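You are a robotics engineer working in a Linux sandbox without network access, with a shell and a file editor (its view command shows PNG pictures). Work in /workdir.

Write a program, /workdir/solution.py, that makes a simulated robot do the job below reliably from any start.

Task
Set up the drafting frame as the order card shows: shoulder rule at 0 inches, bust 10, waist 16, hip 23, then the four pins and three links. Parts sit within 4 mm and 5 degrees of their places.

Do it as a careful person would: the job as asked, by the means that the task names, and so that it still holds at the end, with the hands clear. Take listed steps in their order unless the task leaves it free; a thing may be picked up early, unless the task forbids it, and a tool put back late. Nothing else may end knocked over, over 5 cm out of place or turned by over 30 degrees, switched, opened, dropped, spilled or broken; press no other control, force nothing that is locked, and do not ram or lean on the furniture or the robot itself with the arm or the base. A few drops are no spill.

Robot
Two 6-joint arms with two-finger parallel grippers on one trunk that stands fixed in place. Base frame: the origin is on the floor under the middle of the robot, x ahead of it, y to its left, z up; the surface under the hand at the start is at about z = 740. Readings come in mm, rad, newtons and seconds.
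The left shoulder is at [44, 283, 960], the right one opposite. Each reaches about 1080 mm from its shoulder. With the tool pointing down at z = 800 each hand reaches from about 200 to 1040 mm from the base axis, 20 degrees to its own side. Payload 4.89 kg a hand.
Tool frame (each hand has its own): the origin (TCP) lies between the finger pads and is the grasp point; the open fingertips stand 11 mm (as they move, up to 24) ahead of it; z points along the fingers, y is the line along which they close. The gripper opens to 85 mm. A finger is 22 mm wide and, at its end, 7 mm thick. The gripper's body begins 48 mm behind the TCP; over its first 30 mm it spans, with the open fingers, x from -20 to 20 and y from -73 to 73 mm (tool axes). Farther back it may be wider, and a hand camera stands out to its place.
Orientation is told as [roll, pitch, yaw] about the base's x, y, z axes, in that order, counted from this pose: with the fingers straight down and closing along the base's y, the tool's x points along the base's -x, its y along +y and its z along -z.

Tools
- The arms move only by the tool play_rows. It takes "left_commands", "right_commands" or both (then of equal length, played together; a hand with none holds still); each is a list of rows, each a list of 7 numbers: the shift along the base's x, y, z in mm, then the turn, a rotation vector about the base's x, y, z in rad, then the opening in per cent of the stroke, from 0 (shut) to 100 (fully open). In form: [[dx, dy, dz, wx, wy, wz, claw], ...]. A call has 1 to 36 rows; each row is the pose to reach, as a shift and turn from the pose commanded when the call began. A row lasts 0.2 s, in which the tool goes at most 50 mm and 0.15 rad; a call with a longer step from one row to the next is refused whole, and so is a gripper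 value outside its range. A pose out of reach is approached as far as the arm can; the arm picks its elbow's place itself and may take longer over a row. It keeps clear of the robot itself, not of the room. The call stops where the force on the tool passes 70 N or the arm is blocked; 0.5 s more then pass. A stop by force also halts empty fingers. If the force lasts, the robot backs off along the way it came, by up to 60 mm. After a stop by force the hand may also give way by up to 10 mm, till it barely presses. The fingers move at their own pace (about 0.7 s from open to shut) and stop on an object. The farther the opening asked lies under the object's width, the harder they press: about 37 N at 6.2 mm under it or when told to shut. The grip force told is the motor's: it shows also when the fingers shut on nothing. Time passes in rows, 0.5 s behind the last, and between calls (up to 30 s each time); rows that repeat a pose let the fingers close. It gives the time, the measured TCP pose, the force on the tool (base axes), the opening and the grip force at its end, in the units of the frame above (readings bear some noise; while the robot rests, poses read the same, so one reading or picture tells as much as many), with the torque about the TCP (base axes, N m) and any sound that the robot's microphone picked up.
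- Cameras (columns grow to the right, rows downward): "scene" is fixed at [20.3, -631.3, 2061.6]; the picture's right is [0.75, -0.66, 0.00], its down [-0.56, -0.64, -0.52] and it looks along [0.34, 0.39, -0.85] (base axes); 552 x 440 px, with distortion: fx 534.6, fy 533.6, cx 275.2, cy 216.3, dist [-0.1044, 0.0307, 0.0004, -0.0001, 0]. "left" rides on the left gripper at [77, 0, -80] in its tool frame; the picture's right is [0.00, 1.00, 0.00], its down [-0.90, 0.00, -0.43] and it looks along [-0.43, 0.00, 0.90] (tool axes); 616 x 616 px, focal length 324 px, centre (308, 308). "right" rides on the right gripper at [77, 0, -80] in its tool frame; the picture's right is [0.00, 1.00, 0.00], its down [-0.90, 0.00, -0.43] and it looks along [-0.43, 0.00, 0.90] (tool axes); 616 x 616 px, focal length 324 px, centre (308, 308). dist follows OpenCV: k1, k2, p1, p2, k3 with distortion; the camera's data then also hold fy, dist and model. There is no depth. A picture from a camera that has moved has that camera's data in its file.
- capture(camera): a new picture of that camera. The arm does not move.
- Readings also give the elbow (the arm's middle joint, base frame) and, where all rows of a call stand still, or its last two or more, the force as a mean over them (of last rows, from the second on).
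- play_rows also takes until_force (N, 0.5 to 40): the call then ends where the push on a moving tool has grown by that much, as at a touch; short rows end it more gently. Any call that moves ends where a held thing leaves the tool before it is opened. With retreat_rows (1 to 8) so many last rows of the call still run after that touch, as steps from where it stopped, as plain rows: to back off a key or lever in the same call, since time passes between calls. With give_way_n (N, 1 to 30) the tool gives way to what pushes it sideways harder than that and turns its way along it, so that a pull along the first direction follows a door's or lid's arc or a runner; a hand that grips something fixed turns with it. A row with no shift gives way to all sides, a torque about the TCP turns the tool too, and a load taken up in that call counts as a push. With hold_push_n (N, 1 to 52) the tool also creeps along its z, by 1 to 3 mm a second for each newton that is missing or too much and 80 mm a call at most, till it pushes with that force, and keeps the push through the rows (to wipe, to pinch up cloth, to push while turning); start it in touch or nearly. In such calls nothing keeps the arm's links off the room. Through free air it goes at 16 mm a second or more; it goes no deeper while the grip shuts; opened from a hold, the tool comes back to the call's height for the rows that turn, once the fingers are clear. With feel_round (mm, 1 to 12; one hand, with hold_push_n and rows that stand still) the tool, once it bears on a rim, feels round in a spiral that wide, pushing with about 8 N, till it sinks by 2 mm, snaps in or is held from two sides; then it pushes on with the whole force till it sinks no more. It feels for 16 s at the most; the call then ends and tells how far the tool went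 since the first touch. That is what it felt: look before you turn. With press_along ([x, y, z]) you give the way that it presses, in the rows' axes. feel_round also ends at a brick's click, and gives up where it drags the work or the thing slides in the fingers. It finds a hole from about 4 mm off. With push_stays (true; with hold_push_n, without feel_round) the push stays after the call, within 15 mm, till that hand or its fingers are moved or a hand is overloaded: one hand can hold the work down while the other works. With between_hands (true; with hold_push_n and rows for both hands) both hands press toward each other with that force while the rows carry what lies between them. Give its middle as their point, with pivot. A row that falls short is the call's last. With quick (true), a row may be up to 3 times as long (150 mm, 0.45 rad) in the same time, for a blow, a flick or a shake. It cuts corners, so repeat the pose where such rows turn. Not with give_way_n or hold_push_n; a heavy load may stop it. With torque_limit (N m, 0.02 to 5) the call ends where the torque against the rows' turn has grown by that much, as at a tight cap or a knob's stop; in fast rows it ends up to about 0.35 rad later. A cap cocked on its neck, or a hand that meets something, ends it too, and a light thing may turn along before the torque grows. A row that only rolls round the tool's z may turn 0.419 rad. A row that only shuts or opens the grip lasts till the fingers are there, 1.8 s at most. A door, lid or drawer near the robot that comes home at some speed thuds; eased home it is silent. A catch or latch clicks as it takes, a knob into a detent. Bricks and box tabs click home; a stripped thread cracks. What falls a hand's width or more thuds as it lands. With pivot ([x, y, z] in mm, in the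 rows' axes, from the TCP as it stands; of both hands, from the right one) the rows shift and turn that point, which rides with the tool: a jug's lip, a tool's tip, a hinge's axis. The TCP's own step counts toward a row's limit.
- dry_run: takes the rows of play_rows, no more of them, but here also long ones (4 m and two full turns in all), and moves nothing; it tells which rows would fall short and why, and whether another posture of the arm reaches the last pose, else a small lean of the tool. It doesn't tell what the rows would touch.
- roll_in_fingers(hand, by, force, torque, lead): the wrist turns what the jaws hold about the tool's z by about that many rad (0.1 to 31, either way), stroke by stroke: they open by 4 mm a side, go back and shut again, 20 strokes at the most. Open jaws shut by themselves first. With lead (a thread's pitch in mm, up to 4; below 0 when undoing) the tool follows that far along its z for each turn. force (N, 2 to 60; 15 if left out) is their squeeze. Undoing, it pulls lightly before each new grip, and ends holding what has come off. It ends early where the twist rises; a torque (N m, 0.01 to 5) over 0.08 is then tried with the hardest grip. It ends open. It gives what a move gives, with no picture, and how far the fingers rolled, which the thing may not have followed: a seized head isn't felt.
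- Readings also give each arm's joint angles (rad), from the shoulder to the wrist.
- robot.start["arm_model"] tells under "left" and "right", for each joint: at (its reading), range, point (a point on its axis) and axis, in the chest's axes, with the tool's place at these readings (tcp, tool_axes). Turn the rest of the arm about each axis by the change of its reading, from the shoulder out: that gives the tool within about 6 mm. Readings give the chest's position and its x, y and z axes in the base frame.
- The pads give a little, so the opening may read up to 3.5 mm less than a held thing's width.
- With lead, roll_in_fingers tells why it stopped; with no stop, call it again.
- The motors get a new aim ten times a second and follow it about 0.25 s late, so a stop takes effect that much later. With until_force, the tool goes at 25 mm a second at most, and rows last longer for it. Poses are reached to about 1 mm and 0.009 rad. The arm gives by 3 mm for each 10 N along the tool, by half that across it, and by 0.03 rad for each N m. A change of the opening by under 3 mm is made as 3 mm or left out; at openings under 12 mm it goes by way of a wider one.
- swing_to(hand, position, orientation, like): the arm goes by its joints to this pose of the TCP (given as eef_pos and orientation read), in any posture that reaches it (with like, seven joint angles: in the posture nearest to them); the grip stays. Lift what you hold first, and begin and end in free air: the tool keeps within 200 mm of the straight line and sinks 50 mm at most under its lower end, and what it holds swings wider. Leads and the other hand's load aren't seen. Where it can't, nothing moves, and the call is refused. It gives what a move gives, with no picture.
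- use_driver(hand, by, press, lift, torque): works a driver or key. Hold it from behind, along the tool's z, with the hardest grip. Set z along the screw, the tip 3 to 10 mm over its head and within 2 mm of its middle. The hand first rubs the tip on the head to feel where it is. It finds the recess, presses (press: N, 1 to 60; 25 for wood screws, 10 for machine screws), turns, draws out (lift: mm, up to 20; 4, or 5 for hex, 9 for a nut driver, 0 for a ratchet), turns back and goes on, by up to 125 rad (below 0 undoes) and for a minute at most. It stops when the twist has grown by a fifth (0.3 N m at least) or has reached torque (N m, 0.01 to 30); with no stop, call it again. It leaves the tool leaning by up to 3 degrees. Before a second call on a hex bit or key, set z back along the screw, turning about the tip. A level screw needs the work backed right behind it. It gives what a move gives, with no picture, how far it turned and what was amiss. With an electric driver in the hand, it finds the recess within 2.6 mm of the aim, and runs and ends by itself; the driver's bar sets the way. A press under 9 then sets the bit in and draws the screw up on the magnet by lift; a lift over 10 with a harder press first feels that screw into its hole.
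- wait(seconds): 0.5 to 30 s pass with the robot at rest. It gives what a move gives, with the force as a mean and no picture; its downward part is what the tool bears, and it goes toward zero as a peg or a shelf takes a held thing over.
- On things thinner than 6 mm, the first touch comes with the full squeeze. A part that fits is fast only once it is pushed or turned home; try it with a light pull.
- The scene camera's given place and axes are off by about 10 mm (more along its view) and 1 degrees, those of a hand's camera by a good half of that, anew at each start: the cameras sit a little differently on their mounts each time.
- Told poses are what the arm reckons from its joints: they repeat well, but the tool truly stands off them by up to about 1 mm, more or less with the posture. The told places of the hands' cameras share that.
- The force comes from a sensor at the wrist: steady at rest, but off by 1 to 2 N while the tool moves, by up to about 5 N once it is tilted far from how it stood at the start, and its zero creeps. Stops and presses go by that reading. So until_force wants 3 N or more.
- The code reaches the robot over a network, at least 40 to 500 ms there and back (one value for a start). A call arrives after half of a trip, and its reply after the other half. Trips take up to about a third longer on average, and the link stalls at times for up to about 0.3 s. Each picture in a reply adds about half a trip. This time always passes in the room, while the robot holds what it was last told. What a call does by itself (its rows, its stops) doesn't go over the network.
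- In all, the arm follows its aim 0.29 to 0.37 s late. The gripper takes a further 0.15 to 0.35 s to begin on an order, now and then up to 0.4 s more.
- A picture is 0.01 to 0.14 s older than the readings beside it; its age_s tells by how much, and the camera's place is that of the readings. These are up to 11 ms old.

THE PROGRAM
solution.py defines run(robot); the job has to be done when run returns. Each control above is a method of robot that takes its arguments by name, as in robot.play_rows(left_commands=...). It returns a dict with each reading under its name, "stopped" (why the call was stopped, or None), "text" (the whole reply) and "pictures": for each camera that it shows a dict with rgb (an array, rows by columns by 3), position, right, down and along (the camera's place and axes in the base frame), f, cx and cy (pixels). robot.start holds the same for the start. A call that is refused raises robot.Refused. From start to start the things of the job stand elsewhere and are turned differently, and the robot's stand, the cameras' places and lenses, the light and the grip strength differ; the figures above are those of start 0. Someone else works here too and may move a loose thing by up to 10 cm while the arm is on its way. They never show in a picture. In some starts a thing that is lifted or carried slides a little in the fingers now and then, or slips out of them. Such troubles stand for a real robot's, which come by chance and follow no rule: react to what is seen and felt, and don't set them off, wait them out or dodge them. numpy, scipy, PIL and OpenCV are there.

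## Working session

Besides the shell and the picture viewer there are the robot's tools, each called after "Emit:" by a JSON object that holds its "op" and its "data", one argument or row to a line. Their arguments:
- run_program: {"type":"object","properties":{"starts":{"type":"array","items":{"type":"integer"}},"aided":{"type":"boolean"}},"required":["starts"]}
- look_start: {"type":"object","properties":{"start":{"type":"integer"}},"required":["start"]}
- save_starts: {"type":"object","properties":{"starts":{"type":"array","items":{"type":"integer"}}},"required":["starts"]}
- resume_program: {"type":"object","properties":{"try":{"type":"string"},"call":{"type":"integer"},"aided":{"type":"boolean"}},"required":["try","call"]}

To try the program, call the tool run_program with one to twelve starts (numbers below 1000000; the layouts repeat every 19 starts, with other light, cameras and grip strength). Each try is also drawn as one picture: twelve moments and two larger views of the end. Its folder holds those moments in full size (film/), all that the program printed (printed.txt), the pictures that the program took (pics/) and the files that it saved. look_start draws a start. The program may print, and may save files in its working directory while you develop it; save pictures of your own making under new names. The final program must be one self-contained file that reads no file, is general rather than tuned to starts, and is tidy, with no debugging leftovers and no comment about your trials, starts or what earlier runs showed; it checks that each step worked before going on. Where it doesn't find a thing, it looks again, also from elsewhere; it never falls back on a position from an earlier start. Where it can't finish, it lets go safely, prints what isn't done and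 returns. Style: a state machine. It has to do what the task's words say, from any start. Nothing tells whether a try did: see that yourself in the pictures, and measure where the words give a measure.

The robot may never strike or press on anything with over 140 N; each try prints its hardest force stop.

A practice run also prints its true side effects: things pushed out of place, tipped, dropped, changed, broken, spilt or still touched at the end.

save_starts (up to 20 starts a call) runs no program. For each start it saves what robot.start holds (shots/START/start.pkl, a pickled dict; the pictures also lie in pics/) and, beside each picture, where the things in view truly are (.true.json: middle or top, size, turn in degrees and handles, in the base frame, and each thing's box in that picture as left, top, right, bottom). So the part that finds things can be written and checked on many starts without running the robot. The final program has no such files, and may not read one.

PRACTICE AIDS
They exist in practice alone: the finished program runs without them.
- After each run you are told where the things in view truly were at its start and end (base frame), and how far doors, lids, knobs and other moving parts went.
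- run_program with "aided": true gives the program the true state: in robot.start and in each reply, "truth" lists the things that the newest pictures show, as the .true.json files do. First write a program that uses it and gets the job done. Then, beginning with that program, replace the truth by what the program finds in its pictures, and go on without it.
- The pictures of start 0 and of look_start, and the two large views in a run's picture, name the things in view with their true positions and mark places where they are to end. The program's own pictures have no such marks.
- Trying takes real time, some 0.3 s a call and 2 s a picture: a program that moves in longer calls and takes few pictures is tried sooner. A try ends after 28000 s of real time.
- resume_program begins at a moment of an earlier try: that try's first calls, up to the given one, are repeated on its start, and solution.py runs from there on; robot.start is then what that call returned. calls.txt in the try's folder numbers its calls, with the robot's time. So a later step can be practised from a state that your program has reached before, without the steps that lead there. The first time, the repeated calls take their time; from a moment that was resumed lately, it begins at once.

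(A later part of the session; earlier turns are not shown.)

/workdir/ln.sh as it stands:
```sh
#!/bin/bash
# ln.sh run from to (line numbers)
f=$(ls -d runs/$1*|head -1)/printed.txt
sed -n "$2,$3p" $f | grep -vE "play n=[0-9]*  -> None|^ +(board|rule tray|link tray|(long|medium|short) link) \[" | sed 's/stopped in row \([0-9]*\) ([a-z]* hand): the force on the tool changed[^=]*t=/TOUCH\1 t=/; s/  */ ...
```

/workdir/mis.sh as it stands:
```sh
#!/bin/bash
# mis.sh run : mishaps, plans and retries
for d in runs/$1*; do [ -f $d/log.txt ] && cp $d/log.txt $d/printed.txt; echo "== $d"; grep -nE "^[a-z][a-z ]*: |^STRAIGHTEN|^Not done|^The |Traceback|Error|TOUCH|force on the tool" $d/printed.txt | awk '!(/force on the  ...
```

```bash
cd /workdir && cat src/d_bench.py
```

```text
# ------------------------------------------------------------------ the things on the bench

class Thing:
    """A part or a fixture; its pose is None as long as it is not known."""

    def __init__(self, name, kind, shape, pose=None):
        self.name, self.kind, self.shape, self.pose = name, kind, shape, pose
        self.placed = False

    def boxes(self):
        return [] if self.pose is None else self.shape.boxes(self.pose)


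def footprint(part, pose, narrower=0.0):
    """Points all over the underside of a rule or link."""
    x, y, z = part.shape.half - (narrower, narrower, 0)
    return moved(pose, [(u, v, -z) for u in np.linspace(-x, x, 65) for v in (-y, 0, y)])


def colour_share(part, views, pose):
    """How much of a rule's or link's outline has its colour, in the view that shows most of that."""
    masks = [view.open & view.outline(moved(pose, (part.shape.half - 1) * CORNERS)) for view in views]
    return max((part.shape.colour(view.image) * mask).sum() / max(mask.sum(), 300) for view, mask in zip(views, masks))


def pin_spread(pose, far):
    """How far off the pose of a pin at rest may be, in its own axes; a lying pin's x points down."""
    if abs(pose[2, 2]) > 0.7:
        return far, far, 0.5, 0.003, 0.003, 0.001
    return 0.5, far, far, 0.1 * far, 0.003, 0.001


def silhouette_overlap(view, gold, counted, pose):
    """Common and joint area of a pin's outline and the gold around it; uncounted pixels weigh little."""
    hulls = [pixels for _, pixels in PIN.hulls(view, pose)]
    if not view.sees(place_of(pose)[None])[0]:
        return 0, 0
    pixels, depth = view.project(place_of(pose))
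    radius = int(34 * view.focal / depth)
    left, top = np.maximum(pixels.astype(int) - radius, 0)
    window = np.s_[top:int(pixels[1]) + radius, left:int(pixels[0]) + radius]
    drawn = np.zeros(gold[window].shape, np.uint8)
    for hull in hulls:
        cv2.fillConvexPoly(drawn, np.round(8 * (hull - (left, top))).astype(np.int32), 1, shift=3)
    untold = drawn & ~counted[window] & ~gold[window]
    return (drawn & gold[window]).sum(), (drawn | gold[window]).sum() - 0.7 * untold.sum()


def unlikeness(view, box, top):
    """How much each pixel on the top of a rule differs in colour from what is usual around it."""
    rows, columns = np.nonzero(top)
    colours, unlike = view.image[rows, columns], np.zeros(top.shape)
    spots = view.on_level(np.column_stack([columns, rows]), box.pose[2, 3] + box.half[2])
    stretch = np.round(moved(inverse(box.pose), spots)[:, 0] / 15)
    for number in np.unique(stretch):
        own, usual = stretch == number, np.median(colours[np.abs(stretch - number) < 5], axis=0)
        unlike[rows[own], columns[own]] = np.linalg.norm(colours[own] - usual, axis=1) / np.linalg.norm(usual)
    return unlike


def climb(pose, worth):
    """Search around a pin's pose, ever more closely, for one that is worth more."""
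    chance = np.random.default_rng(0)
    for spread in (1.0, 0.8, 0.6, 0.45, 0.3, 0.2):
        steps = spread * chance.normal(0, (4, 4, 4, 0.5, 0.5, 0), (36, 6))
        pose = max([pose] + [pose @ twist(step) for step in steps], key=worth)
    return pose


class Bench:
    """What is known of the things on the table, and how to find them in pictures."""

    def __init__(self):
        self.board = Thing("board", "fixture", BOARD)
        self.rule_tray = Thing("rule tray", "fixture", RULE_TRAY)
        self.link_tray = Thing("link tray", "fixture", LINK_TRAY)
        self.rules = {name: Thing(name + " rule", "rule", rule_shape(RULE_COLOURS[name])) for name in RULE_INCHES}
        spots = {name: (PIN_PLACES[name], station_y(inches)) for name, inches in RULE_INCHES.items()}
        self.links = {name: Thing(name + " link", "link", link_shape(np.hypot(*np.subtract(spots[a], spots[b]))))
                      for name, a, b, _ in LINK_ORDER}
        self.pins = []
        self.empty_places = []

    # What stands in the way

    def table(self):
        return NOMINAL_TABLE if self.board.pose is None else self.board.pose[2, 3] - BOARD_SIZE[2]

    def slabs(self):
        return [*self.rules.values(), *self.links.values()]

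    def things(self):
        return [self.board, self.rule_tray, self.link_tray, *self.slabs(), *self.pins]

    def part_boxes(self, without=()):
        return [box for part in self.slabs() + self.pins if part not in without for box in part.boxes()]

    def supports(self, without=()):
        return self.board.boxes() + self.rule_tray.boxes() + self.link_tray.boxes() + self.part_boxes(without)

    def blockers(self, without=()):
        """What can hide an edge; the trays are sunk a little, so as not to hide what lies on them."""
        trays = self.rule_tray.boxes() + self.link_tray.boxes()
        return [Box(raised(box.pose, -1.5), box.half) for box in trays] + self.part_boxes(without)

    def card(self):
        """The room behind the board in which the order card stands."""
        return Box(self.board.pose @ shift(*CARD_FOOT) @ spin("y", CARD_LEAN) @ shift(100, 0, 130),
                   np.array([100.0, CARD_HALF_WIDTH, 180.0]))

    def obstacles(self, without=()):
        """Everything to keep clear of, with the table and the card."""
        boxes = self.supports(without) + [Box(shift(z=self.table() - 200), np.array([3e3, 3e3, 200]))]
        return boxes if self.board.pose is None else boxes + [self.card()]

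    def floor_under(self, points, without=()):
        """The height of whatever is uppermost at the places of some points."""
        heights = np.full(len(points), self.table())
        for box in self.supports(without):
            top = box.pose[2, 3] + np.abs(box.pose[2, :3]) @ box.half
            level = np.column_stack([points[:, :2], np.full(len(points), box.pose[2, 3])])
            heights = np.where(depth_outside([box], level) < 0, np.maximum(heights, top), heights)
        return heights

    def settled(self, part, pose):
        """How a rule or link would come to rest if it were lowered at a pose: with its middle as low as can be."""
        pose = levelled(pose)
        points = footprint(part, pose, narrower=1.5)
        plane = np.column_stack([moved(inverse(pose), points)[:, :2], np.ones(len(points))])
        along, across, height = linprog((0, 0, 1), -plane, -self.floor_under(points, [part]), bounds=(None, None)).x
        return (raised(pose, height + part.shape.half[2] - pose[2, 3])
                @ spin("y", -np.arctan(along)) @ spin("x", np.arctan(across)))

    def pin_holes(self):
        """Each hole that can take a pin: the thing that it is in, and the seated pin's pose."""
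        holes = [(self.link_tray, x, y) for x, y in LINK_TRAY_HOLES]
        holes += [(rule, x, 0) for rule in self.rules.values() for x in RULE_PIN_HOLES.values()]
        return [(thing, thing.pose @ shift(x, y, thing.shape.half[2] + PIN_COLLAR))
                for thing, x, y in holes if thing.pose is not None]

    def is_in_hole(self, pose):
        return any(distance(pose, seat) < 5 for _, seat in self.pin_holes())

    def lies_free(self, part):
        """Whether a part could slide: it is not in a hole or on the studs."""
        if part.kind == "pin":
            return not self.is_in_hole(part.pose)
        within = inverse(self.board.pose) @ part.pose
        return (abs(within[1, 3]) > station_y(0) + 20 or within[2, 3] > 8
                or footprint(part, within)[:, 0].min() > STUD_X[1])

    def room_to_pins(self, slab, pose):
        """How far a rule or link at a pose lies from the nearest of the pins that have been put in."""
        pins = np.reshape([place_of(pin.pose) for pin in self.pins if pin.placed], (-1, 3))
        return depth_outside(slab.shape.boxes(pose), pins).min(initial=np.inf)

    def barren_places(self):
        """Where the hand has twice come for nothing."""
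        return [place for place, other in itertools.combinations(self.empty_places, 2)
                if np.linalg.norm(place - other) < 12]

    # Finding the fixtures

    def spot_cloth(self, views):
        """The board's rough pose from the colour of its cloth, or None."""
        chart = Chart((720, 0, NOMINAL_TABLE + BOARD_SIZE[2]), (400, 650), 4.0)
        value, seen = chart.merge(views, is_cloth)
        value = cv2.morphologyEx(value, cv2.MORPH_CLOSE, np.ones((7, 7), np.uint8))
        size = np.ptp(CLOTH_X), np.ptp(CLOTH_Y)
        score, pose = find_rectangles(chart, value, seen, size, np.arange(-20, 21, 2) * DEGREE,
                                      band=30, coverage=0.5)[0]
        return pose @ shift(-np.mean(CLOTH_X), -np.mean(CLOTH_Y)) if score > 0.6 else None

    def find_board(self, views, guess):
        """The board's pose, if both the ends and the ticks of its scale bear it out, or None."""
        guess = fit(ROUGH_BOARD, views, guess, (10, 0.1, 0.5, 0.001, 0.001, 0.03), 25).pose
        fits = [fit(BOARD, views, guess @ shift(y=y), (2, 3, 0.5, 0.001, 0.001, 0.01), 3)
                for y in np.arange(-32, 33, 4)]
        best = max(fits, key=lambda found: found.support("ticks") + found.support("end"))
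        good = best.support("ticks") > 0.15 and min(best.support("end"), best.support("scale")) > 0.4
        return levelled(best.pose) if good else None

    def find_tray(self, tray, views, centre):
        size = 2 * tray.shape.half
        chart = Chart((*centre[:2], self.table() + size[2]), (300, 300), 3.0)
        value, seen = chart.merge(views, is_tray)
        on_board = depth_outside(self.board.boxes(), chart.points.reshape(-1, 3) * (1, 1, 0)
                                 + (0, 0, self.table() + 1), wider=5) < 0
        value[on_board.reshape(value.shape)] = 0
        angles = heading(self.board.pose) + np.arange(-30, 31, 2) * DEGREE
        score, pose = find_rectangles(chart, value, seen, size, angles, band=15, coverage=0.6)[0]
        found = fit(tray.shape, views, raised(pose, -size[2] / 2), (8, 8, 0.1, 0.001, 0.001, 0.04), 10,
                    self.part_boxes() + self.board.boxes())
        if score > 0.5 and found.support() > 0.4:
            tray.pose = levelled(found.pose)

    # Finding the parts

    def refit(self, part, views, guess, spread, reach, **options):
        return fit(part.shape, views, guess, spread, reach, self.blockers([part]), **options)

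    def refit_pin(self, pin, views, guess, reach):
        """Fit a pin near a guess.  One that lies may have rolled or crept on a little."""
        found = self.refit(pin, views, guess, pin_spread(guess, reach), reach)
        if PIN.evidence(found) > 0.6 or abs(guess[2, 2]) > 0.7:
            return found
        around = (shift(x, y) @ guess for x, y in itertools.product(range(-28, 29, 7), repeat=2))
        other = max((self.refit(pin, views, pose, pin_spread(guess, reach), reach) for pose in around),
                    key=PIN.evidence)
        return other if PIN.evidence(other) > 0.7 else found

    def refit_at_rest(self, part, views, guess, reach):
        """Fit a loose part near a guess.

        A rule or link is taken to lie as it would settle, or as it was guessed, unless a free fit is much better.
        """
        if part.kind == "pin":
            return self.refit_pin(part, views, guess, reach)
        fits = [(bonus, self.refit(part, views, guess, (reach, reach, 3, roll, 0.03, 0.02), reach))
                for bonus, roll in ((0.0, 0.15), (0.04, 0.003))]
        for bonus, pose, far in ((0.07, guess, reach), (0.1, self.settled(part, guess), reach),
                                 (0.1, self.settled(part, fits[0][1].pose), 2.5)):
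            if abs(pose[2, 3] - guess[2, 3]) < 10:
                fits.append((bonus, self.refit(part, views, pose, (far, far, 0.4, 0.003, 0.002, 0.02), far)))
        return max(fits, key=lambda item: item[0] + part.shape.evidence(item[1]))[1]

    def slab_places(self, part, views, centre, height):
        """Where the views show a strip of a part's colour and size, at a height above the table."""
        size = 2 * part.shape.half
        chart = Chart((*centre[:2], self.table() + height), (330, 330), 2.0)
        value, seen = chart.merge(views, part.shape.colour)
        value *= moved(inverse(self.board.pose), chart.points)[..., 0] > TABLE_FRONT
        places = find_rectangles(chart, value, seen, size, np.arange(0, 180, 2.5) * DEGREE, count=4)
        return [raised(pose, -size[2] / 2) for score, pose in places if score > max(0.15, 0.5 * places[0][0])]

    def fit_slab(self, part, views, place, rolls):
        """Fit a rule or link to a strip: its sides first, then its ends."""
        shape = part.shape
        fits = [fit(shape, views, place @ spin("x", roll), (0.1, 6, 6, 0.15 if roll else 0.003, 0.04, 0.04), 9)
                for roll in rolls]
        fits += [fit(shape, views, self.settled(part, place @ shift(y=y)), (0.1, 4, 0.5, 0.003, 0.003, 0.03), 5)
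                 for y in (-6, 0, 6) if rolls == [0]]
        best = max(fits, key=Fit.merit)
        if best.support("side") < 0.45:
            return best
        turns = (0, np.pi) if part.kind == "rule" else (0,)
        best = max((fit(shape, views, best.pose @ shift(x) @ spin("z", turn), (6, 2, 2, 0.003, 0.02, 0.02), 6)
                    for x in range(-40, 41, 8) for turn in turns), key=Fit.merit)
        return self.refit_at_rest(part, views, best.pose, 4)

    def find_slab(self, part, views, centre, thorough):
        """Look for a rule or a link around a place; returns its pose, or None.

        A thorough search also finds a part that has fallen onto others, or has rolled onto an edge.
        Links differ only in their lengths, so both ends have to be seen while another link is missing.
        """
        others = [link for link in self.links.values() if link is not part and part.kind == "link"]
        views = [view.without([box for link in others for box in link.boxes()]) for view in views]
        ends_needed = 1 + any(link.pose is None for link in others)

        def is_borne_out(found):
            like_shadow = part.kind == "link" and abs(found.pose[2, 2]) < 0.8
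            evidence, merit = (0.78, 150) if like_shadow else (0.55, 80)
            return (part.shape.evidence(found) > evidence and found.merit() > merit
                    and sum(found.seen(end) > 11 and found.support(end) > 0.4 for end in ENDS) >= ends_needed
                    and (part.kind == "rule" or colour_share(part, views, found.pose) > 0.6)
                    and all(np.linalg.norm(place_of(found.pose) - place) > 8 for place in self.barren_places()))

        places = [pose for height in (20, 33, 46)[:1 + 2 * thorough]
                  for pose in self.slab_places(part, views, centre, height)]
        for rolls in ([0], [-0.4, 0.4, -0.8, 0.8, -1.5, 1.5])[:1 + thorough]:
            fits = list(filter(is_borne_out, (self.fit_slab(part, views, place, rolls) for place in places)))
            if fits:
                pose = max(fits, key=lambda found: found.merit() * part.shape.evidence(found)).pose
                return pose if part.kind == "rule" or pose[2, 2] > 0 else pose @ spin("x", np.pi)
        return None

    def pin_guesses(self, view, pixel):
        """The ways in which a pin could rest where a view shows gold at a pixel."""
        attitudes = [(PIN_SHORT, np.eye(4))] + [
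            (PIN_RADIUS, spin("z", yaw) @ spin("y", np.pi / 2)) for yaw in np.arange(32) * np.pi / 16]
        spots = np.array([view.on_level(pixel, self.table() + z) for z in (8, 20, 35)])
        solid = self.blockers(self.pins) + self.board.boxes()[:1]
        for level in {self.table(), *self.floor_under(spots, self.pins)}:
            for height, attitude in attitudes:
                middle = view.on_level(pixel, level + height + 2.5 * attitude[2, 2]) - 2.5 * attitude[:3, 2]
                if depth_outside(solid, middle[None] - (0, 0, 3))[0] > 0:
                    yield placed_at(attitude, middle)
        for _, pose in self.pin_holes():
            seen_at, depth = view.project(place_of(pose))
            if np.linalg.norm(seen_at - pixel) < 12 * view.focal / depth:
                yield pose

    def gold_in(self, view):
        """Masks of the gold in a view that may be a loose pin, and of the pixels that tell either way.

        On the yellow rule only broad patches count that are clearly darker or brighter than the rule.
        """
        brass, glare = is_brass(view.image) > 0.4, is_glare(view.image) > 0.5
        free = view.open.copy()
        for pin, solid in itertools.product(self.pins, PIN.solids):
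            free &= ~cv2.dilate(view.outline(moved(pin.pose, solid)), disc(7))
        gold, counted = cv2.erode(cv2.dilate(brass.astype(np.uint8), disc(7)), disc(5)), free & ~glare
        for box in self.rules["bust"].boxes():
            whole = view.outline(moved(box.pose, (box.half + 1.5) * CORNERS))
            top = view.outline(moved(box.pose, (box.half - (1, 1, 0)) * CORNERS[1::2])) & free
            unlike = unlikeness(view, box, top)
            gold = (gold & ~whole) | cv2.morphologyEx(top & (unlike > 0.27) & (brass | glare), cv2.MORPH_OPEN, disc(5))
            gold |= whole & ~top & cv2.morphologyEx(gold, cv2.MORPH_CLOSE, disc(15))
            counted = (counted & ~whole) | (top & (unlike < 0.13))
        return gold & free, counted

    def gold_spots(self, view, gold):
        """The middles of the patches of gold that are about as thick as a pin."""
        thickness = cv2.distanceTransform(gold, cv2.DIST_L2, 3)
        _, labels, stats, middles = cv2.connectedComponentsWithStats(gold)
        for label in 1 + np.flatnonzero(stats[1:, cv2.CC_STAT_AREA] > 60):
            spot = view.on_level(middles[label], self.table() + 20)
            scale = view.focal / view.project(spot)[1]
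            thick = thickness[labels == label].max() / scale
            if scale > 0.6 and 3.5 < thick < 15 and not hidden_by([self.card()], view.eye, spot[None])[0]:
                yield thick, view, middles[label], spot

    def find_pins(self, views):
        """The poses of the pins that the views show.

        A pin stands or lies level, unless it fits much better aslant, as when it leans on an edge.
        """
        golds, counted = zip(*map(self.gold_in, views))

        def likeness(pose):
            common, joint = np.sum([silhouette_overlap(*each, pose) for each in zip(views, golds, counted)], axis=0)
            return common / max(joint, 1)

        def merit(item):
            return likeness(item.pose) + PIN.evidence(item)

        found, blockers = [], self.blockers(self.pins)
        settled = self.barren_places()
        patches = [patch for view, gold in zip(views, golds) for patch in self.gold_spots(view, gold)]
        for _, view, pixel, spot in sorted(patches, key=lambda patch: -patch[0]):
            if any(np.linalg.norm(np.cross(point - view.eye, unit(spot - view.eye))) < 11 for point in settled):
                continue
            guesses = sorted(self.pin_guesses(view, pixel), key=likeness, reverse=True)
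            best = max((fit(PIN, views, guess, pin_spread(guess, 2.0), 3.5, blockers) for guess in guesses[:4]),
                       key=lambda item: merit(item) + 0.12 * self.is_in_hole(item.pose))
            if merit(best) < 1.5 and sum(other.sees(spot[None])[0] for other in views) > 1:
                unlike = {tuple(np.round(guess[:3, 2])): guess for guess in reversed(guesses)}
                aslant = max((fit(PIN, views, climb(guess, likeness), (2, 2, 2, 0.15, 0.15, 0.001), 3.5, blockers)
                              for guess in unlike.values()), key=merit)
                best = aslant if merit(aslant) > merit(best) + 0.12 else best
            if merit(best) > 1.05 and min(likeness(best.pose), PIN.evidence(best)) > PIN.enough:
                settled += [moved(best.pose, (0, 0, z)) for z in (-6, 6, 20)]
                found.append(best.pose)
        return found

    def update_slabs(self, views, centre, wanted):
        """Bring what is known of the trays, rules and links up to date with views of a place.

        Rules are looked for while a rule is wanted, and links otherwise.
        """
        for tray, side in ((self.rule_tray, 1), (self.link_tray, -1)):
            if 380 < side * moved(inverse(self.board.pose), centre)[1] < 620:
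                self.find_tray(tray, views, centre)
        for part in self.slabs():
            if not part.placed and part.pose is not None and views[0].sees(place_of(part.pose)[None])[0]:
                found = self.refit_at_rest(part, views, part.pose, 4)
                part.pose = found.pose if part.shape.evidence(found) > 0.5 else None
        sought = self.rules if wanted in self.rules.values() else self.links
        for part in sorted(sought.values(), key=lambda part: part is wanted):
            if part.pose is None:
                part.pose = self.find_slab(part, views, centre, thorough=part is wanted or part.kind == "rule")

    def update_pins(self, views, centre):
        """Find the loose pins around a place anew."""
        self.pins = [pin for pin in self.pins if pin.placed or (
            pin.pose is not None and np.linalg.norm(place_of(pin.pose)[:2] - centre[:2]) > 200)]
        self.pins += [Thing("pin", "pin", PIN, pose) for pose in self.find_pins(views)]
```

```bash
cd /workdir && ./mis.sh 021_start126; ./mis.sh 021_start131
```

```text
== runs/021_start126
262:drop: shoulder pin at y 74
265:shoulder pin: DROPPED
415:STRAIGHTEN t=358
474:drop: bust pin at y -512
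477:bust pin: DROPPED
546:drop: bust pin at y -272
549:bust pin: DROPPED
705: play n=8 {'until_force': 6} -> TOUCH8 t=610 tcp [ 618.3 -481.3 777.8] err [-0. 0.2 6.4] [6. 3. 8.] F [0. 0.7 2.6] gap 15.6
770:hip pin: stopped in row 1 (right hand): the held thing left the tool; the commanded pose is now the measured one
924:hip pin: it is no longer where it was
1000: play n=6 {'until_force': 6} -> TOUCH4 t=780 tcp [ 874.9 -245.1 802.7] err [ 0.6 -0.3 11.8] [-1. 2. 4.] F [0.6 0.4 1.4] gap 6.0
1003:hip pin: the part is not between the fingers
1005: play n=26 {'until_force': 5} -> TOUCH7 t=784 tcp [ 823. -244.4 802.7] err [ 0.2 -0.1 86. ] [2. 2. 1.] F [0.4 0.9 1.6] gap 6.0
1222:drop: long link at y -136
1225:long link: DROPPED
1403:drop: short link at y -109
1405:short link: stopped in row 6 (right hand): the held thing left the tool; the commanded pose is now the measured one
1456:short link: it was not found
1561:Not done: short link
== runs/021_start131
216: play n=12 {'until_force': 6} -> TOUCH12 t=192 tcp [ 699.6 -376.6 778.7] err [0.2 0.1 2. ] [-0. -1. 6.] F [-0.3 0. -0.1] gap 31.9
300:drop: bust pin at y -114
303:bust pin: DROPPED
472:drop: waist pin at y -341
475:waist pin: DROPPED
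538:nudge: pin right tip [-22. 3. 4.] by [170. 0. 0.] [ 771.3 -429.7 746.8] r[-163.2 88.2 29.6] 0.3s
733:nudge: pin None [ 972.7 -327.6 747.4] r[-179.4 90. 43.3] 1.0s
734:hip pin: the fingers cannot get at it
850:nudge: pin None [ 978.5 -322.1 747.5] r[ -6.9 90. -137.2] 0.7s
851:hip pin: the fingers cannot get at it
967:nudge: pin None [ 978.1 -321.7 747.5] r[ 5.9 90. -122.7] 1.1s
968:hip pin: the fingers cannot get at it
1084:nudge: pin None [ 978. -322.1 747.4] r[ -2.3 90. -132. ] 1.1s
1085:hip pin: the fingers cannot get at it
1201:nudge: pin None [ 978.1 -321.9 747.6] r[ 1.4 90. -127.8] 1.2s
1202:hip pin: the fingers cannot get at it
1318:nudge: pin None [ 978.5 -322.1 747.3] r[ -1.9 90. -132.1] 0.6s
1319:hip pin: the fingers cannot get at it
1435:nudge: pin None [ 977.8 -321.9 747.6] r[ 5.5 90. -123.3] 1.2s
1436:hip pin: the fingers cannot get at it
1552:nudge: pin None [ 978.4 -321.9 747.5] r[ -2.4 90. -131.9] 0.6s
1553:hip pin: the fingers cannot get at it
1669:nudge: pin None [ 977.8 -321.8 747.6] r[ 5.4 90. -122.9] 1.0s
1670:hip pin: the fingers cannot get at it
1786:nudge: pin None [ 978.3 -321.7 747.4] r[ -2.8 90. -131.9] 1.0s
1787:hip pin: the fingers cannot get at it
1903:nudge: pin None [ 977.8 -321.7 747.5] r[ -3.4 90. -131.4] 1.1s
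1904:hip pin: the fingers cannot get at it
2020:nudge: pin None [ 977.9 -321.7 747.6] r[ 5.6 90. -122.7] 1.0s
2021:hip pin: the fingers cannot get at it
```

```bash
cd /workdir && W=220 ./ln.sh 021_start126 1385 1470; ls runs/021_start126; cat stress.py; cat tmp/params.py
```

```text
 skew hip 0.6
CHOOSE t=1042
PLAN short link t=1042
 plan 0.0s short link cost 0.9 right grip [0 0 20.8] r[180 0 180] gap 36 pick [721.9 -383 759.3] r[0 -0.1 -1.2] place [824.7 9.4 786.2] r[0 0 71.3] entry 15.5
APPROACH short link t=1042
 [view 197 right]
 refit short link [721.8 -383 758.9] r[0.1 0.2 -1.2] far end:23/1.00 near end:23/1.00 side:118/1.00 T [722, -383, 760] turn -1.0 tilt 0
 refit short link [721.8 -383 758.9] r[0 0.2 -1.2] far end:23/1.00 near end:23/1.00 side:118/1.00 T [722, -383, 760] turn -1.0 tilt 0
 refit short link [721.8 -383 758.8] r[0 0 -1.2] far end:23/1.00 near end:23/1.00 side:118/1.00 T [722, -383, 760] turn -1.0 tilt 0
 refit short link [721.8 -383 758.9] r[0 0.1 -1.2] far end:23/1.00 near end:23/1.00 side:118/1.00 T [722, -383, 760] turn -1.0 tilt 0
 refit short link [721.8 -383 758.9] r[0 0.1 -1.2] far end:23/1.00 near end:23/1.00 side:118/1.00 T [722, -383, 760] turn -1.0 tilt 0
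GRASP short link t=1046
 play n=11 {'until_force': 6} -> None t=1050 tcp [722.3 -382.5 779.6] err [0.5 0.5 -0.2] [5 -3 -2] F [0.6 0.3 0.2] gap 36.0
 [view 198 right]
 held [-0.5 -0.1 -0.1] r[-0.3 0.1 0.1] | world [722 -383.1 784.8] r[0 0 -1.3] | near end:23/0.61 side:73/1.00 43/0.81 T [722, -383, 786] turn -1.0 tilt 0
drop: short link at y -109
 play n=18 -> stopped in row 6 (right hand): the held thing left the tool; the commanded pose is now the measured one t=1057 tcp [723.5 -377.8 835.1] err [-82.9 -317.5 0.4] [-5 -1 -774] F [0.3 0.1 0.1] gap 0.0
short link: stopped in row 6 (right hand): the held thing left the tool; the commanded pose is now the measured one
RECOVER short link t=1057
FIND short link t=1060
 [view 199 right]
 [view 200 right]
 update 4.4s
 [view 201 right]
 [view 202 right]
 update 6.4s
 [view 203 right]
 [view 204 right]
 update 4.5s
 [view 205 right]
 [view 206 right]
 update 7.7s
 [view 207 right]
 [view 208 right]
 update 2.7s
 [view 209 right]
 [view 210 right]
 update 6.1s
 [view 211 right]
 [view 212 right]
 update 2.8s
 [view 213 right]
 [view 214 right]
 update 2.2s
 [view 215 right]
 [view 216 right]
 update 4.8s
 [view 217 right]
 [view 218 right]
 update 5.1s
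 [view 219 left]
 [view 220 left]
 update 3.2s
 [view 221 left]
 [view 222 left]
 update 4.2s
 [view 223 left]
 [view 224 left]
 update 2.8s
 [view 225 left]
 [view 226 left]
 update 3.7s
 [view 227 left]
 [view 228 left]
 update 5.8s
 [view 229 left]
 [view 230 left]
 update 5.1s
short link: it was not found
RECOVER short link t=1215
FIND short link t=1222
 [view 231 right]
 [view 232 right]
 update 4.7s
 [view 233 right]
 [view 234 right]
 update 6.0s
 [view 235 right]
 [view 236 right]
 update 4.8s
 [view 237 right]
 [view 238 right]
 update 8.0s
calls.txt
film
film.png
log.txt
pics
printed.txt
solution.py
v001.pkl
v002.pkl
v003.pkl
v004.pkl
v005.pkl
v006.pkl
v007.pkl
v008.pkl
v009.pkl
v010.pkl
v011.pkl
v012.pkl
v013.pkl
v014.pkl
v015.pkl
v016.pkl
v017.pkl
v018.pkl
v019.pkl
v020.pkl
v021.pkl
v022.pkl
v023.pkl
v024.pkl
v025.pkl
v026.pkl
v027.pkl
v028.pkl
v029.pkl
v030.pkl
v031.pkl
v032.pkl
v033.pkl
v034.pkl
v035.pkl
v036.pkl
v037.pkl
v038.pkl
v039.pkl
v040.pkl
v041.pkl
v042.pkl
v043.pkl
v044.pkl
v045.pkl
v046.pkl
v047.pkl
v048.pkl
v049.pkl
v050.pkl
v051.pkl
v052.pkl
v053.pkl
v054.pkl
v055.pkl
v056.pkl
v057.pkl
v058.pkl
v059.pkl
v060.pkl
v061.pkl
v062.pkl
v063.pkl
v064.pkl
v065.pkl
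v066.pkl
v067.pkl
v068.pkl
v069.pkl
v070.pkl
v071.pkl
v072.pkl
v073.pkl
v074.pkl
v075.pkl
v076.pkl
v077.pkl
v078.pkl
v079.pkl
v080.pkl
v081.pkl
v082.pkl
v083.pkl
v084.pkl
v085.pkl
v086.pkl
v087.pkl
v088.pkl
v089.pkl
v090.pkl
v091.pkl
v092.pkl
v093.pkl
v094.pkl
v095.pkl
v096.pkl
v097.pkl
v098.pkl
v099.pkl
v100.pkl
v101.pkl
v102.pkl
v103.pkl
v104.pkl
v105.pkl
v106.pkl
v107.pkl
v108.pkl
v109.pkl
v110.pkl
v111.pkl
v112.pkl
v113.pkl
v114.pkl
v115.pkl
v116.pkl
v117.pkl
v118.pkl
v119.pkl
v120.pkl
v121.pkl
v122.pkl
v123.pkl
v124.pkl
v125.pkl
v126.pkl
v127.pkl
v128.pkl
v129.pkl
v130.pkl
v131.pkl
v132.pkl
v133.pkl
v134.pkl
v135.pkl
v136.pkl
v137.pkl
v138.pkl
v139.pkl
v140.pkl
v141.pkl
v142.pkl
v143.pkl
v144.pkl
v145.pkl
v146.pkl
v147.pkl
v148.pkl
v149.pkl
v150.pkl
v151.pkl
v152.pkl
v153.pkl
v154.pkl
v155.pkl
v156.pkl
v157.pkl
v158.pkl
v159.pkl
v160.pkl
v161.pkl
v162.pkl
v163.pkl
v164.pkl
v165.pkl
v166.pkl
v167.pkl
v168.pkl
v169.pkl
v170.pkl
v171.pkl
v172.pkl
v173.pkl
v174.pkl
v175.pkl
v176.pkl
v177.pkl
v178.pkl
v179.pkl
v180.pkl
v181.pkl
v182.pkl
v183.pkl
v184.pkl
v185.pkl
v186.pkl
v187.pkl
v188.pkl
v189.pkl
v190.pkl
v191.pkl
v192.pkl
v193.pkl
v194.pkl
v195.pkl
v196.pkl
v197.pkl
v198.pkl
v199.pkl
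v200.pkl
v201.pkl
v202.pkl
v203.pkl
v204.pkl
v205.pkl
v206.pkl
v207.pkl
v208.pkl
v209.pkl
v210.pkl
v211.pkl
v212.pkl
v213.pkl
v214.pkl
v215.pkl
v216.pkl
v217.pkl
v218.pkl
v219.pkl
v220.pkl
v221.pkl
v222.pkl
v223.pkl
v224.pkl
v225.pkl
v226.pkl
v227.pkl
v228.pkl
v229.pkl
v230.pkl
v231.pkl
v232.pkl
v233.pkl
v234.pkl
v235.pkl
v236.pkl
v237.pkl
v238.pkl
v239.pkl
v240.pkl
v241.pkl
v242.pkl
v243.pkl
v244.pkl
v245.pkl
v246.pkl
v247.pkl
v248.pkl
v249.pkl
v250.pkl
v251.pkl
v252.pkl
v253.pkl
v254.pkl
v255.pkl
v256.pkl
v257.pkl
v258.pkl
v259.pkl
v260.pkl
v261.pkl
v262.pkl
v263.pkl
v264.pkl
v265.pkl
v266.pkl
v267.pkl
v268.pkl
v269.pkl
v270.pkl
v271.pkl
v272.pkl
v273.pkl
v274.pkl
v275.pkl
v276.pkl
v277.pkl
v278.pkl
v279.pkl
v280.pkl
v281.pkl
v282.pkl
v283.pkl
v284.pkl
v285.pkl
v286.pkl
v287.pkl
v288.pkl
v289.pkl
v290.pkl
v291.pkl
v292.pkl
v293.pkl
v294.pkl

# ======================= STRESS: drop parts on purpose to practise the recovery
SP = dict(rule=0.0, pin=0.0, link=0.0)
_carry = Job.carry
def carry(self):
    rng = DEV.setdefault('rng', np.random.default_rng(int(abs(self.bench.board.pose[0, 3]) * 1000) + SEED))
    n = DEV.setdefault('drops', {})
    if n.get(self.step.name, 0) >= MAXD or rng.random() > SP[self.part.kind] or distance(self.move.pick, self.move.place) < 60:
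        return _carry(self)
    n[self.step.name] = n.get(self.step.name, 0) + 1
    self.target = self.move.place
    goal = raised(self.tool_at_target(), self.move.site.entry + HOVER + 4)
    way = self.planner.route(self.arm, goal, self.part, self.held)
    if way is None: raise Mishap('no free way')
    ys = np.array([moved(inverse(self.bench.board.pose), place_of(t @ self.held))[1] for t in way])
    w = np.ones(len(way))
    for y in [station_y(i) for i in RULE_INCHES.values()] + [-345, 345]: w += BIAS * (np.abs(ys - y) < 28)
    w[-1] = 0
    k = rng.choice(len(way), p=w / w.sum())
    print('drop: %s at y %.0f' % (self.step.name, ys[k]))
    self.check(self.arm.follow(way[:k + 1], 28.0, 0.1))
    self.arm.opening = self.move.grip.width + 14
    self.arm.play([way[k], way[k], way[min(k + 1, len(way) - 1)], way[min(k + 1, len(way) - 1)]])
    self.step.last_seen, self.held, self.move = place_of(way[k] @ self.held), None, None
    self.step.mishaps -= 1
    raise Mishap('DROPPED')
Job.carry = carry

SP.update(rule=0.35, pin=0.35, link=0.35); SEED=1; MAXD=2; BIAS=0.7
```

```bash
cd /workdir && W=220 ./ln.sh 021_start131 465 740 | head -120
```

```text
GRASP waist pin t=353
 play n=11 {'until_force': 6} -> None t=356 tcp [748.6 -609.7 780.4] err [-0.4 0.1 -0.2] [2 3 3] F [-0.1 0.2 -0.1] gap 31.9
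 [view 83 right]
 held [0.5 0 0.3] r[0.1 -0.1 -0.3] | world [749.2 -609.8 786.9] r[0.1 0.1 -26.2] | collar:23/0.78 inner:42/0.86 shaft:29/1.00 tip:17/1.00 1/0.91 T [749, -610, 795] turn 32.0 tilt 0
drop: waist pin at y -341
waist pin: DROPPED
RECOVER waist pin t=364
FIND waist pin t=367
 [view 84 right]
 [view 85 right]
 update 0.3s
 update 1.2s
 pin [978.7 -321.8 747.3] r[-3.4 90 -132.1] [-0.63 -0.78 0 ] T [974, -328, 748] turn -38.0 tilt 90
 pin [771.3 -429.7 746.8] r[-163.2 88.2 29.6] [-0.97 -0.22 -0.03] T [765, -432, 748] turn 103.0 tilt 90
PLAN waist pin t=370
INSPECT waist pin t=370
 [view 86 right]
 [view 87 right]
 [view 88 right]
 [view 89 right]
 refit waist rule [768 -199 759] r[0 0.2 0.1] far end:28/1.00 hole:182/0.98 side:243/0.93 T [768, -199, 759] turn -90.0 tilt 0
 skew waist 0.2
 refit waist rule [768 -199 758.6] r[0 0 0.1] far end:28/1.00 hole:182/0.97 side:243/0.94 T [768, -199, 759] turn -90.0 tilt 0
 refit waist rule [768.1 -199 759.3] r[0 0.4 0.1] far end:28/1.00 hole:182/0.98 side:243/0.95 T [768, -199, 759] turn -90.0 tilt 0
 refit waist rule [768.1 -199 759.4] r[-0.1 0.4 0.1] far end:28/1.00 hole:182/0.98 side:243/0.95 T [768, -199, 759] turn -90.0 tilt 0
 misfit [0.34 0.12] [-0.2 -0.1 0.1] r[0 0 0.1]
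 refit hip rule [768 -376.2 759.2] r[0 0.1 0.3] far end:14/1.00 hole:168/0.99 side:131/0.97 T [769, -377, 759] turn -90.0 tilt 0
 skew hip 1.4
 refit hip rule [768.1 -376.6 758.7] r[0 0 0.4] far end:14/1.00 hole:168/0.96 side:131/0.95 T [769, -377, 759] turn -90.0 tilt 0
 refit hip rule [768.1 -376 759.4] r[-0.4 0.3 0.2] far end:14/1.00 hole:168/1.00 side:131/0.97 T [769, -377, 759] turn -90.0 tilt 0
 refit hip rule [768.1 -376 759.5] r[-0.3 0.3 0.2] far end:14/1.00 hole:168/0.97 side:129/0.94 T [769, -377, 759] turn -90.0 tilt 0
 misfit [0.74 0.06] [-0.1 -0.4 0.1] r[0 0 0.1]
 [view 90 right]
 [view 91 right]
 refit shoulder rule [768.3 207.7 758.6] r[0 0.1 0.2] far end:28/1.00 hole:154/1.00 side:131/1.00 T [769, 208, 759] turn -90.0 tilt 0
 skew shoulder 0.6
 refit shoulder rule [768.3 207.7 758.5] r[0 0 0.2] far end:28/1.00 hole:154/1.00 side:131/1.00 T [769, 208, 759] turn -90.0 tilt 0
 refit shoulder rule [768.3 207.6 758.7] r[-0.1 0.2 0.2] far end:28/1.00 hole:154/1.00 side:131/1.00 T [769, 208, 759] turn -90.0 tilt 0
 refit shoulder rule [767.5 199.4 774.8] r[1.3 -4.9 -2.4] far end:28/0.00 hole:182/0.07 side:130/0.72 T [769, 208, 759] turn -90.0 tilt 0
 misfit [0.14 0.05] [0.1 0 0 ] r[0 0 -0]
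 refit bust rule [768.4 -46.4 758.7] r[0 0 0.1] far end:14/1.00 hole:126/1.00 side:96/0.96 T [769, -46, 759] turn -90.0 tilt 0
 skew bust 0.5
 refit bust rule [768.4 -46.4 758.6] r[0 0 0.2] far end:14/1.00 hole:126/1.00 side:97/0.97 T [769, -46, 759] turn -90.0 tilt 0
 refit bust rule [768.4 -46.3 758.8] r[-0.5 0.2 0.1] far end:14/1.00 hole:126/1.00 side:96/0.97 T [769, -46, 759] turn -90.0 tilt 0
 refit bust rule [768.4 -46.3 759 ] r[-0.3 0.2 0.1] far end:14/1.00 hole:126/1.00 side:96/0.97 T [769, -46, 759] turn -90.0 tilt 0
 misfit [0.32 0.03] [0.3 -0.1 0 ] r[0 0 0]
 site [0.2 0 -0.1] r[0 0 0] far end:28/1.00 hole:154/1.00 side:131/1.00
 refit pin [843.2 207.8 768.9] r[0 0 0.2] collar:59/0.85 inner:56/0.86 shaft:23/0.70 tip:13/0.69 T [844, 208, 776] turn 165.0 tilt 0
 refit pin [843.4 208.2 768 ] r[-0.8 0.1 0.2] collar:57/0.88 inner:55/0.89 shaft:24/0.67 tip:13/0.69 T [844, 208, 776] turn 165.0 tilt 0
 refit pin [843.4 208.2 778.5] r[0.2 -0.2 0.2] collar:62/0.47 inner:58/0.52 shaft:23/0.30 tip:17/0.06 T [844, 208, 776] turn 165.0 tilt 0
 misfit [0.2 -0.07] [0.1 -0.2 -0.1] r[0 0 -0]
 site [0.2 0 0.1] r[0 0 -0] far end:14/1.00 hole:126/1.00 side:96/0.97
 refit pin [894.1 -45.7 769.1] r[0 0 0.1] collar:56/0.88 inner:54/0.98 shaft:16/0.94 tip:9/1.00 T [895, -46, 776] turn 134.0 tilt 0
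 refit pin [894.4 -45.9 768.5] r[-0.3 -0.8 0.1] collar:56/0.89 inner:52/1.00 shaft:18/0.89 tip:5/1.00 T [895, -46, 776] turn 134.0 tilt 0
 refit pin [894.5 -45.9 778.2] r[0.1 1.3 0.1] collar:53/0.60 inner:52/0.62 shaft:13/0.15 tip:8/0.38 T [895, -46, 776] turn 134.0 tilt 0
 misfit [0.35 -0.03] [0.1 0.3 0 ] r[0 0 0]
CHOOSE t=388
PLAN waist pin t=388
 plan 0.3s pin None
 plan 0.2s pin None
NUDGE waist pin t=388
nudge: pin right tip [-22 3 4] by [170 0 0] [771.3 -429.7 746.8] r[-163.2 88.2 29.6] 0.3s
 play n=5 {'until_force': 4} -> None t=395 tcp [749 -426.8 773.7] err [0.1 -0.1 -0.6] [2 2 5] F [0.7 0.2 -0.1] gap 0.0
 play n=36 {'until_force': 15} -> None t=402 tcp [918.5 -426.3 774.1] err [-0.4 0.3 -0.2] [2 2 5] F [-0.6 1 -0.6] gap 0.0
FIND waist pin t=404
 [view 92 right]
 [view 93 right]
 update 0.0s
 pin [978.7 -321.8 747.3] r[-3.4 90 -132.1] [-0.63 -0.78 0 ] T [974, -328, 748] turn -38.0 tilt 90
 update 0.2s
 pin [934.3 -426.2 747.5] r[4.1 90 -175.2] [-1 -0.01 0 ] T [927, -427, 748] turn 90.0 tilt 90
PLAN waist pin t=407
INSPECT waist pin t=407
 [view 94 right]
 [view 95 right]
 [view 96 right]
 [view 97 right]
 refit waist rule [768 -199 759] r[0 0.2 0.1] far end:28/1.00 hole:182/0.98 side:245/0.94 T [768, -199, 759] turn -90.0 tilt 0
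 skew waist 0.2
 refit waist rule [768 -199 758.6] r[0 0 0.2] far end:28/1.00 hole:182/0.98 side:245/0.94 T [768, -199, 759] turn -90.0 tilt 0
 refit waist rule [768 -199 759.3] r[0.1 0.4 0.1] far end:28/1.00 hole:182/0.98 side:245/0.93 T [768, -199, 759] turn -90.0 tilt 0
 refit waist rule [768 -199 759.3] r[0.2 0.4 0.1] far end:28/1.00 hole:182/0.98 side:244/0.93 T [768, -199, 759] turn -90.0 tilt 0
 misfit [0.43 0.13] [-0.2 -0.1 0.1] r[0 0 0.1]
 refit hip rule [768 -376.3 759.2] r[0 0.1 0.3] far end:14/1.00 hole:168/1.00 side:130/0.97 T [769, -377, 759] turn -90.0 tilt 0
 skew hip 1.3
 refit hip rule [768.1 -376.6 758.7] r[0 0 0.4] far end:14/1.00 hole:168/0.98 side:131/0.98 T [769, -377, 759] turn -90.0 tilt 0
 refit hip rule [768.1 -376.1 759.4] r[-0.4 0.3 0.2] far end:14/1.00 hole:168/1.00 side:130/0.98 T [769, -377, 759] turn -90.0 tilt 0
 refit hip rule [768.1 -376.1 759.6] r[-0.4 0.4 0.2] far end:14/1.00 hole:168/0.96 side:128/0.93 T [769, -377, 759] turn -90.0 tilt 0
 misfit [0.85 0.07] [-0.1 -0.5 0.1] r[0 0 0.1]
 [view 98 right]
 [view 99 right]
 refit shoulder rule [768.2 207.7 758.4] r[0 0.1 0.2] far end:28/1.00 hole:154/0.99 side:132/1.00 T [769, 208, 759] turn -90.0 tilt 0
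 skew shoulder 0.6
 refit shoulder rule [768.2 207.6 758.5] r[0 0 0.2] far end:28/1.00 hole:154/0.99 side:132/1.00 T [769, 208, 759] turn -90.0 tilt 0
 refit shoulder rule [768.3 207.6 758.6] r[-0.1 0.2 0.3] far end:28/1.00 hole:154/0.99 side:132/1.00 T [769, 208, 759] turn -90.0 tilt 0
 refit shoulder rule [767.4 197.3 778.6] r[0.8 -3.6 -1.7] far end:28/0.00 hole:182/0.05 side:129/0.78 T [769, 208, 759] turn -90.0 tilt 0
 misfit [0.23 0.06] [0.1 -0.1 0 ] r[0 0 0]
 refit bust rule [768.4 -46.3 758.8] r[0 0 0.2] far end:14/1.00 hole:126/1.00 side:96/0.97 T [769, -46, 759] turn -90.0 tilt 0
 skew bust 0.6
 refit bust rule [768.5 -46.4 758.6] r[0 0 0.2] far end:14/1.00 hole:126/1.00 side:96/0.97 T [769, -46, 759] turn -90.0 tilt 0
 refit bust rule [768.4 -46.3 758.8] r[-0.5 0.1 0.1] far end:14/1.00 hole:126/1.00 side:96/0.97 T [769, -46, 759] turn -90.0 tilt 0
 refit bust rule [768.4 -46.3 759 ] r[-0.4 0.2 0.1] far end:14/1.00 hole:126/1.00 side:96/0.97 T [769, -46, 759] turn -90.0 tilt 0
 misfit [0.37 0.02] [0.3 -0.1 0 ] r[0 0 0]
 site [0.1 0 -0.2] r[0 0 0] far end:28/1.00 hole:154/0.99 side:132/1.00
 refit pin [843.2 207.8 768.8] r[0 0 0.2] collar:60/0.83 inner:57/0.95 shaft:22/0.82 tip:12/0.67 T [844, 208, 776] turn 165.0 tilt 0
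 refit pin [843.4 208.2 767.5] r[-1.3 0.4 0.2] collar:38/0.97 inner:55/0.96 shaft:24/0.75 tip:12/0.92 T [844, 208, 776] turn 165.0 tilt 0
 refit pin [843.4 208.3 778.3] r[0.2 -0.5 0.2] collar:62/0.47 inner:59/0.63 shaft:23/0.30 tip:17/0.00 T [844, 208, 776] turn 165.0 tilt 0
 misfit [0.29 -1.35] [0.4 0.2 -1.4] r[-1.3 0.4 0 ]
 site [0.3 0 0.2] r[0 0 0] far end:14/1.00 hole:126/1.00 side:96/0.97
 refit pin [894 -45.7 769.2] r[0 0 0.1] collar:55/0.91 inner:54/0.94 shaft:18/1.00 tip:8/1.00 T [895, -46, 776] turn 134.0 tilt 0
 refit pin [894.3 -45.8 768.7] r[-0.6 -1.3 0.2] collar:56/0.91 inner:52/1.00 shaft:19/0.84 tip:6/1.00 T [895, -46, 776] turn 134.0 tilt 0
 refit pin [894.1 -45.7 779.7] r[0.1 1.4 0.1] collar:55/0.60 inner:53/0.51 shaft:15/0.20 tip:7/0.29 T [895, -46, 776] turn 134.0 tilt 0
 misfit [0.31 -0.03] [0 0.3 0 ] r[0 0 -0]
CHOOSE t=423
PLAN waist pin t=423
 plan 2.0s pin cost 23.8 right grip [-18.3 0 -19 ] r[180 -90 0] gap 20 pick [934.3 -426.2 747.5] r[0 90 -179.4] place [730.8 -287.7 761.6] r[180 90 0] entry 0.0
APPROACH waist pin t=423
 [view 100 right]
 refit pin [934.8 -426.1 747.2] r[3 90 -176.4] collar:48/0.77 inner:30/0.83 shaft:44/0.82 tip:20/0.60 T [927, -427, 748] turn 90.0 tilt 90
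GRASP waist pin t=429
```

```bash
cd /workdir && RAW=1 python3 show.py 021_start126 2 600 199 200 && cp tmp/m.png tmp/m1.png; RAW=1 python3 show.py 021_start131 2 600 84 85; cat src/a_geometry.py | sed -n 1,110p
```

```text
"""Set up the drafting frame: four rules on their studs, four pins, three links.

Lengths are in mm and angles in rad.  A pose is a 4 x 4 matrix in the base frame.
The board's own x runs along the rules, away from the robot; its y runs to the left.
"""
import contextlib
import copy
import functools
import itertools
from collections import namedtuple
from enum import Enum, auto

import cv2
import numpy as np
from scipy.optimize import least_squares, linprog
from scipy.spatial.transform import Rotation

INCH = 25.4
DEGREE = np.pi / 180

# The order card: each rule's inch mark on the board and the hole that takes its pin,
# then the links with the rules that they join and the layer in which they lie.
RULE_INCHES = {"shoulder": 0, "bust": 10, "waist": 16, "hip": 23}
RULE_HOLES = {"shoulder": 7, "bust": 9, "waist": 7, "hip": 10}
LINK_ORDER = (("long", "shoulder", "bust", 0), ("medium", "waist", "hip", 0),
              ("short", "bust", "waist", 1))

NOMINAL_TABLE = 740.0
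TABLE_FRONT = -225.0
BOARD_SIZE = (355.0, 665.0, 14.0)
CLOTH_X, CLOTH_Y = (-95.4, 174.5), (-325.5, 314.6)
SCALE_X, SCALE_Y = (-175.5, -157.4), (-304.8, 304.8)
STUD_X, STUD_HEIGHT = (-146.4, -108.3), 15.0
RULE_SIZE = (327.0, 32.0, 10.0)
RULE_STUD_HOLES = (-153.8, -115.7)
RULE_PIN_HOLES = {n: -103.0 + n * INCH for n in range(5, 11)}
HOLE_RADIUS = 3.2
LINK_WIDTH, LINK_HEIGHT, LINK_OVERHANG, LINK_SEAT = 20.0, 9.0, 14.0, 4.0
PIN_SHORT, PIN_COLLAR, PIN_LONG, PIN_RADIUS, PIN_SHAFT = 14.5, 5.5, 28.5, 8.0, 6.0
RULE_TRAY_SIZE, LINK_TRAY_SIZE = (350.0, 230.0, 12.0), (310.0, 190.0, 16.0)
CARD_FOOT, CARD_LEAN, CARD_HALF_WIDTH = (195.0, 0.0, -14.0), 25 * DEGREE, 270.0
LINK_TRAY_HOLES = [(x, -68.0) for x in (-120.0, -60.0, 0.0, 60.0)]
PIN_PLACES = {name: RULE_PIN_HOLES[hole] for name, hole in RULE_HOLES.items()}


# ------------------------------------------------------------------ poses

def shift(x=0.0, y=0.0, z=0.0):
    pose = np.eye(4)
    pose[:3, 3] = x, y, z
    return pose


def twist(step):
    """The pose made of a shift and a rotation vector."""
    pose = shift(*step[:3])
    pose[:3, :3] = cv2.Rodrigues(np.array(step[3:], float))[0]
    return pose


def spin(axis, angle):
    return twist([0, 0, 0] + [angle * (axis == name) for name in "xyz"])


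def inverse(pose):
    return np.linalg.inv(pose)


def moved(pose, points):
    return np.asarray(points, float) @ pose[:3, :3].T + pose[:3, 3]


def place_of(pose):
    return pose[:3, 3].copy()


def placed_at(pose, point):
    """The same orientation at another place."""
    pose = pose.copy()
    pose[:3, 3] = point
    return pose


def raised(pose, height):
    return shift(z=height) @ pose


def turn_between(first, second):
    return Rotation.from_matrix(second[:3, :3] @ first[:3, :3].T).as_rotvec()


def blend(first, second, share):
    turn = twist([0, 0, 0, *(share * turn_between(first, second))])
    return placed_at(turn @ first, (1 - share) * place_of(first) + share * place_of(second))


def heading(pose):
    return np.arctan2(pose[1, 0], pose[0, 0])


def levelled(pose):
    return shift(*place_of(pose)) @ spin("z", heading(pose))


def wrapped(angle):
    return (angle + np.pi) % (2 * np.pi) - np.pi


def unit(vectors):
    return vectors / np.maximum(np.linalg.norm(vectors, axis=-1, keepdims=True), 1e-9)
```

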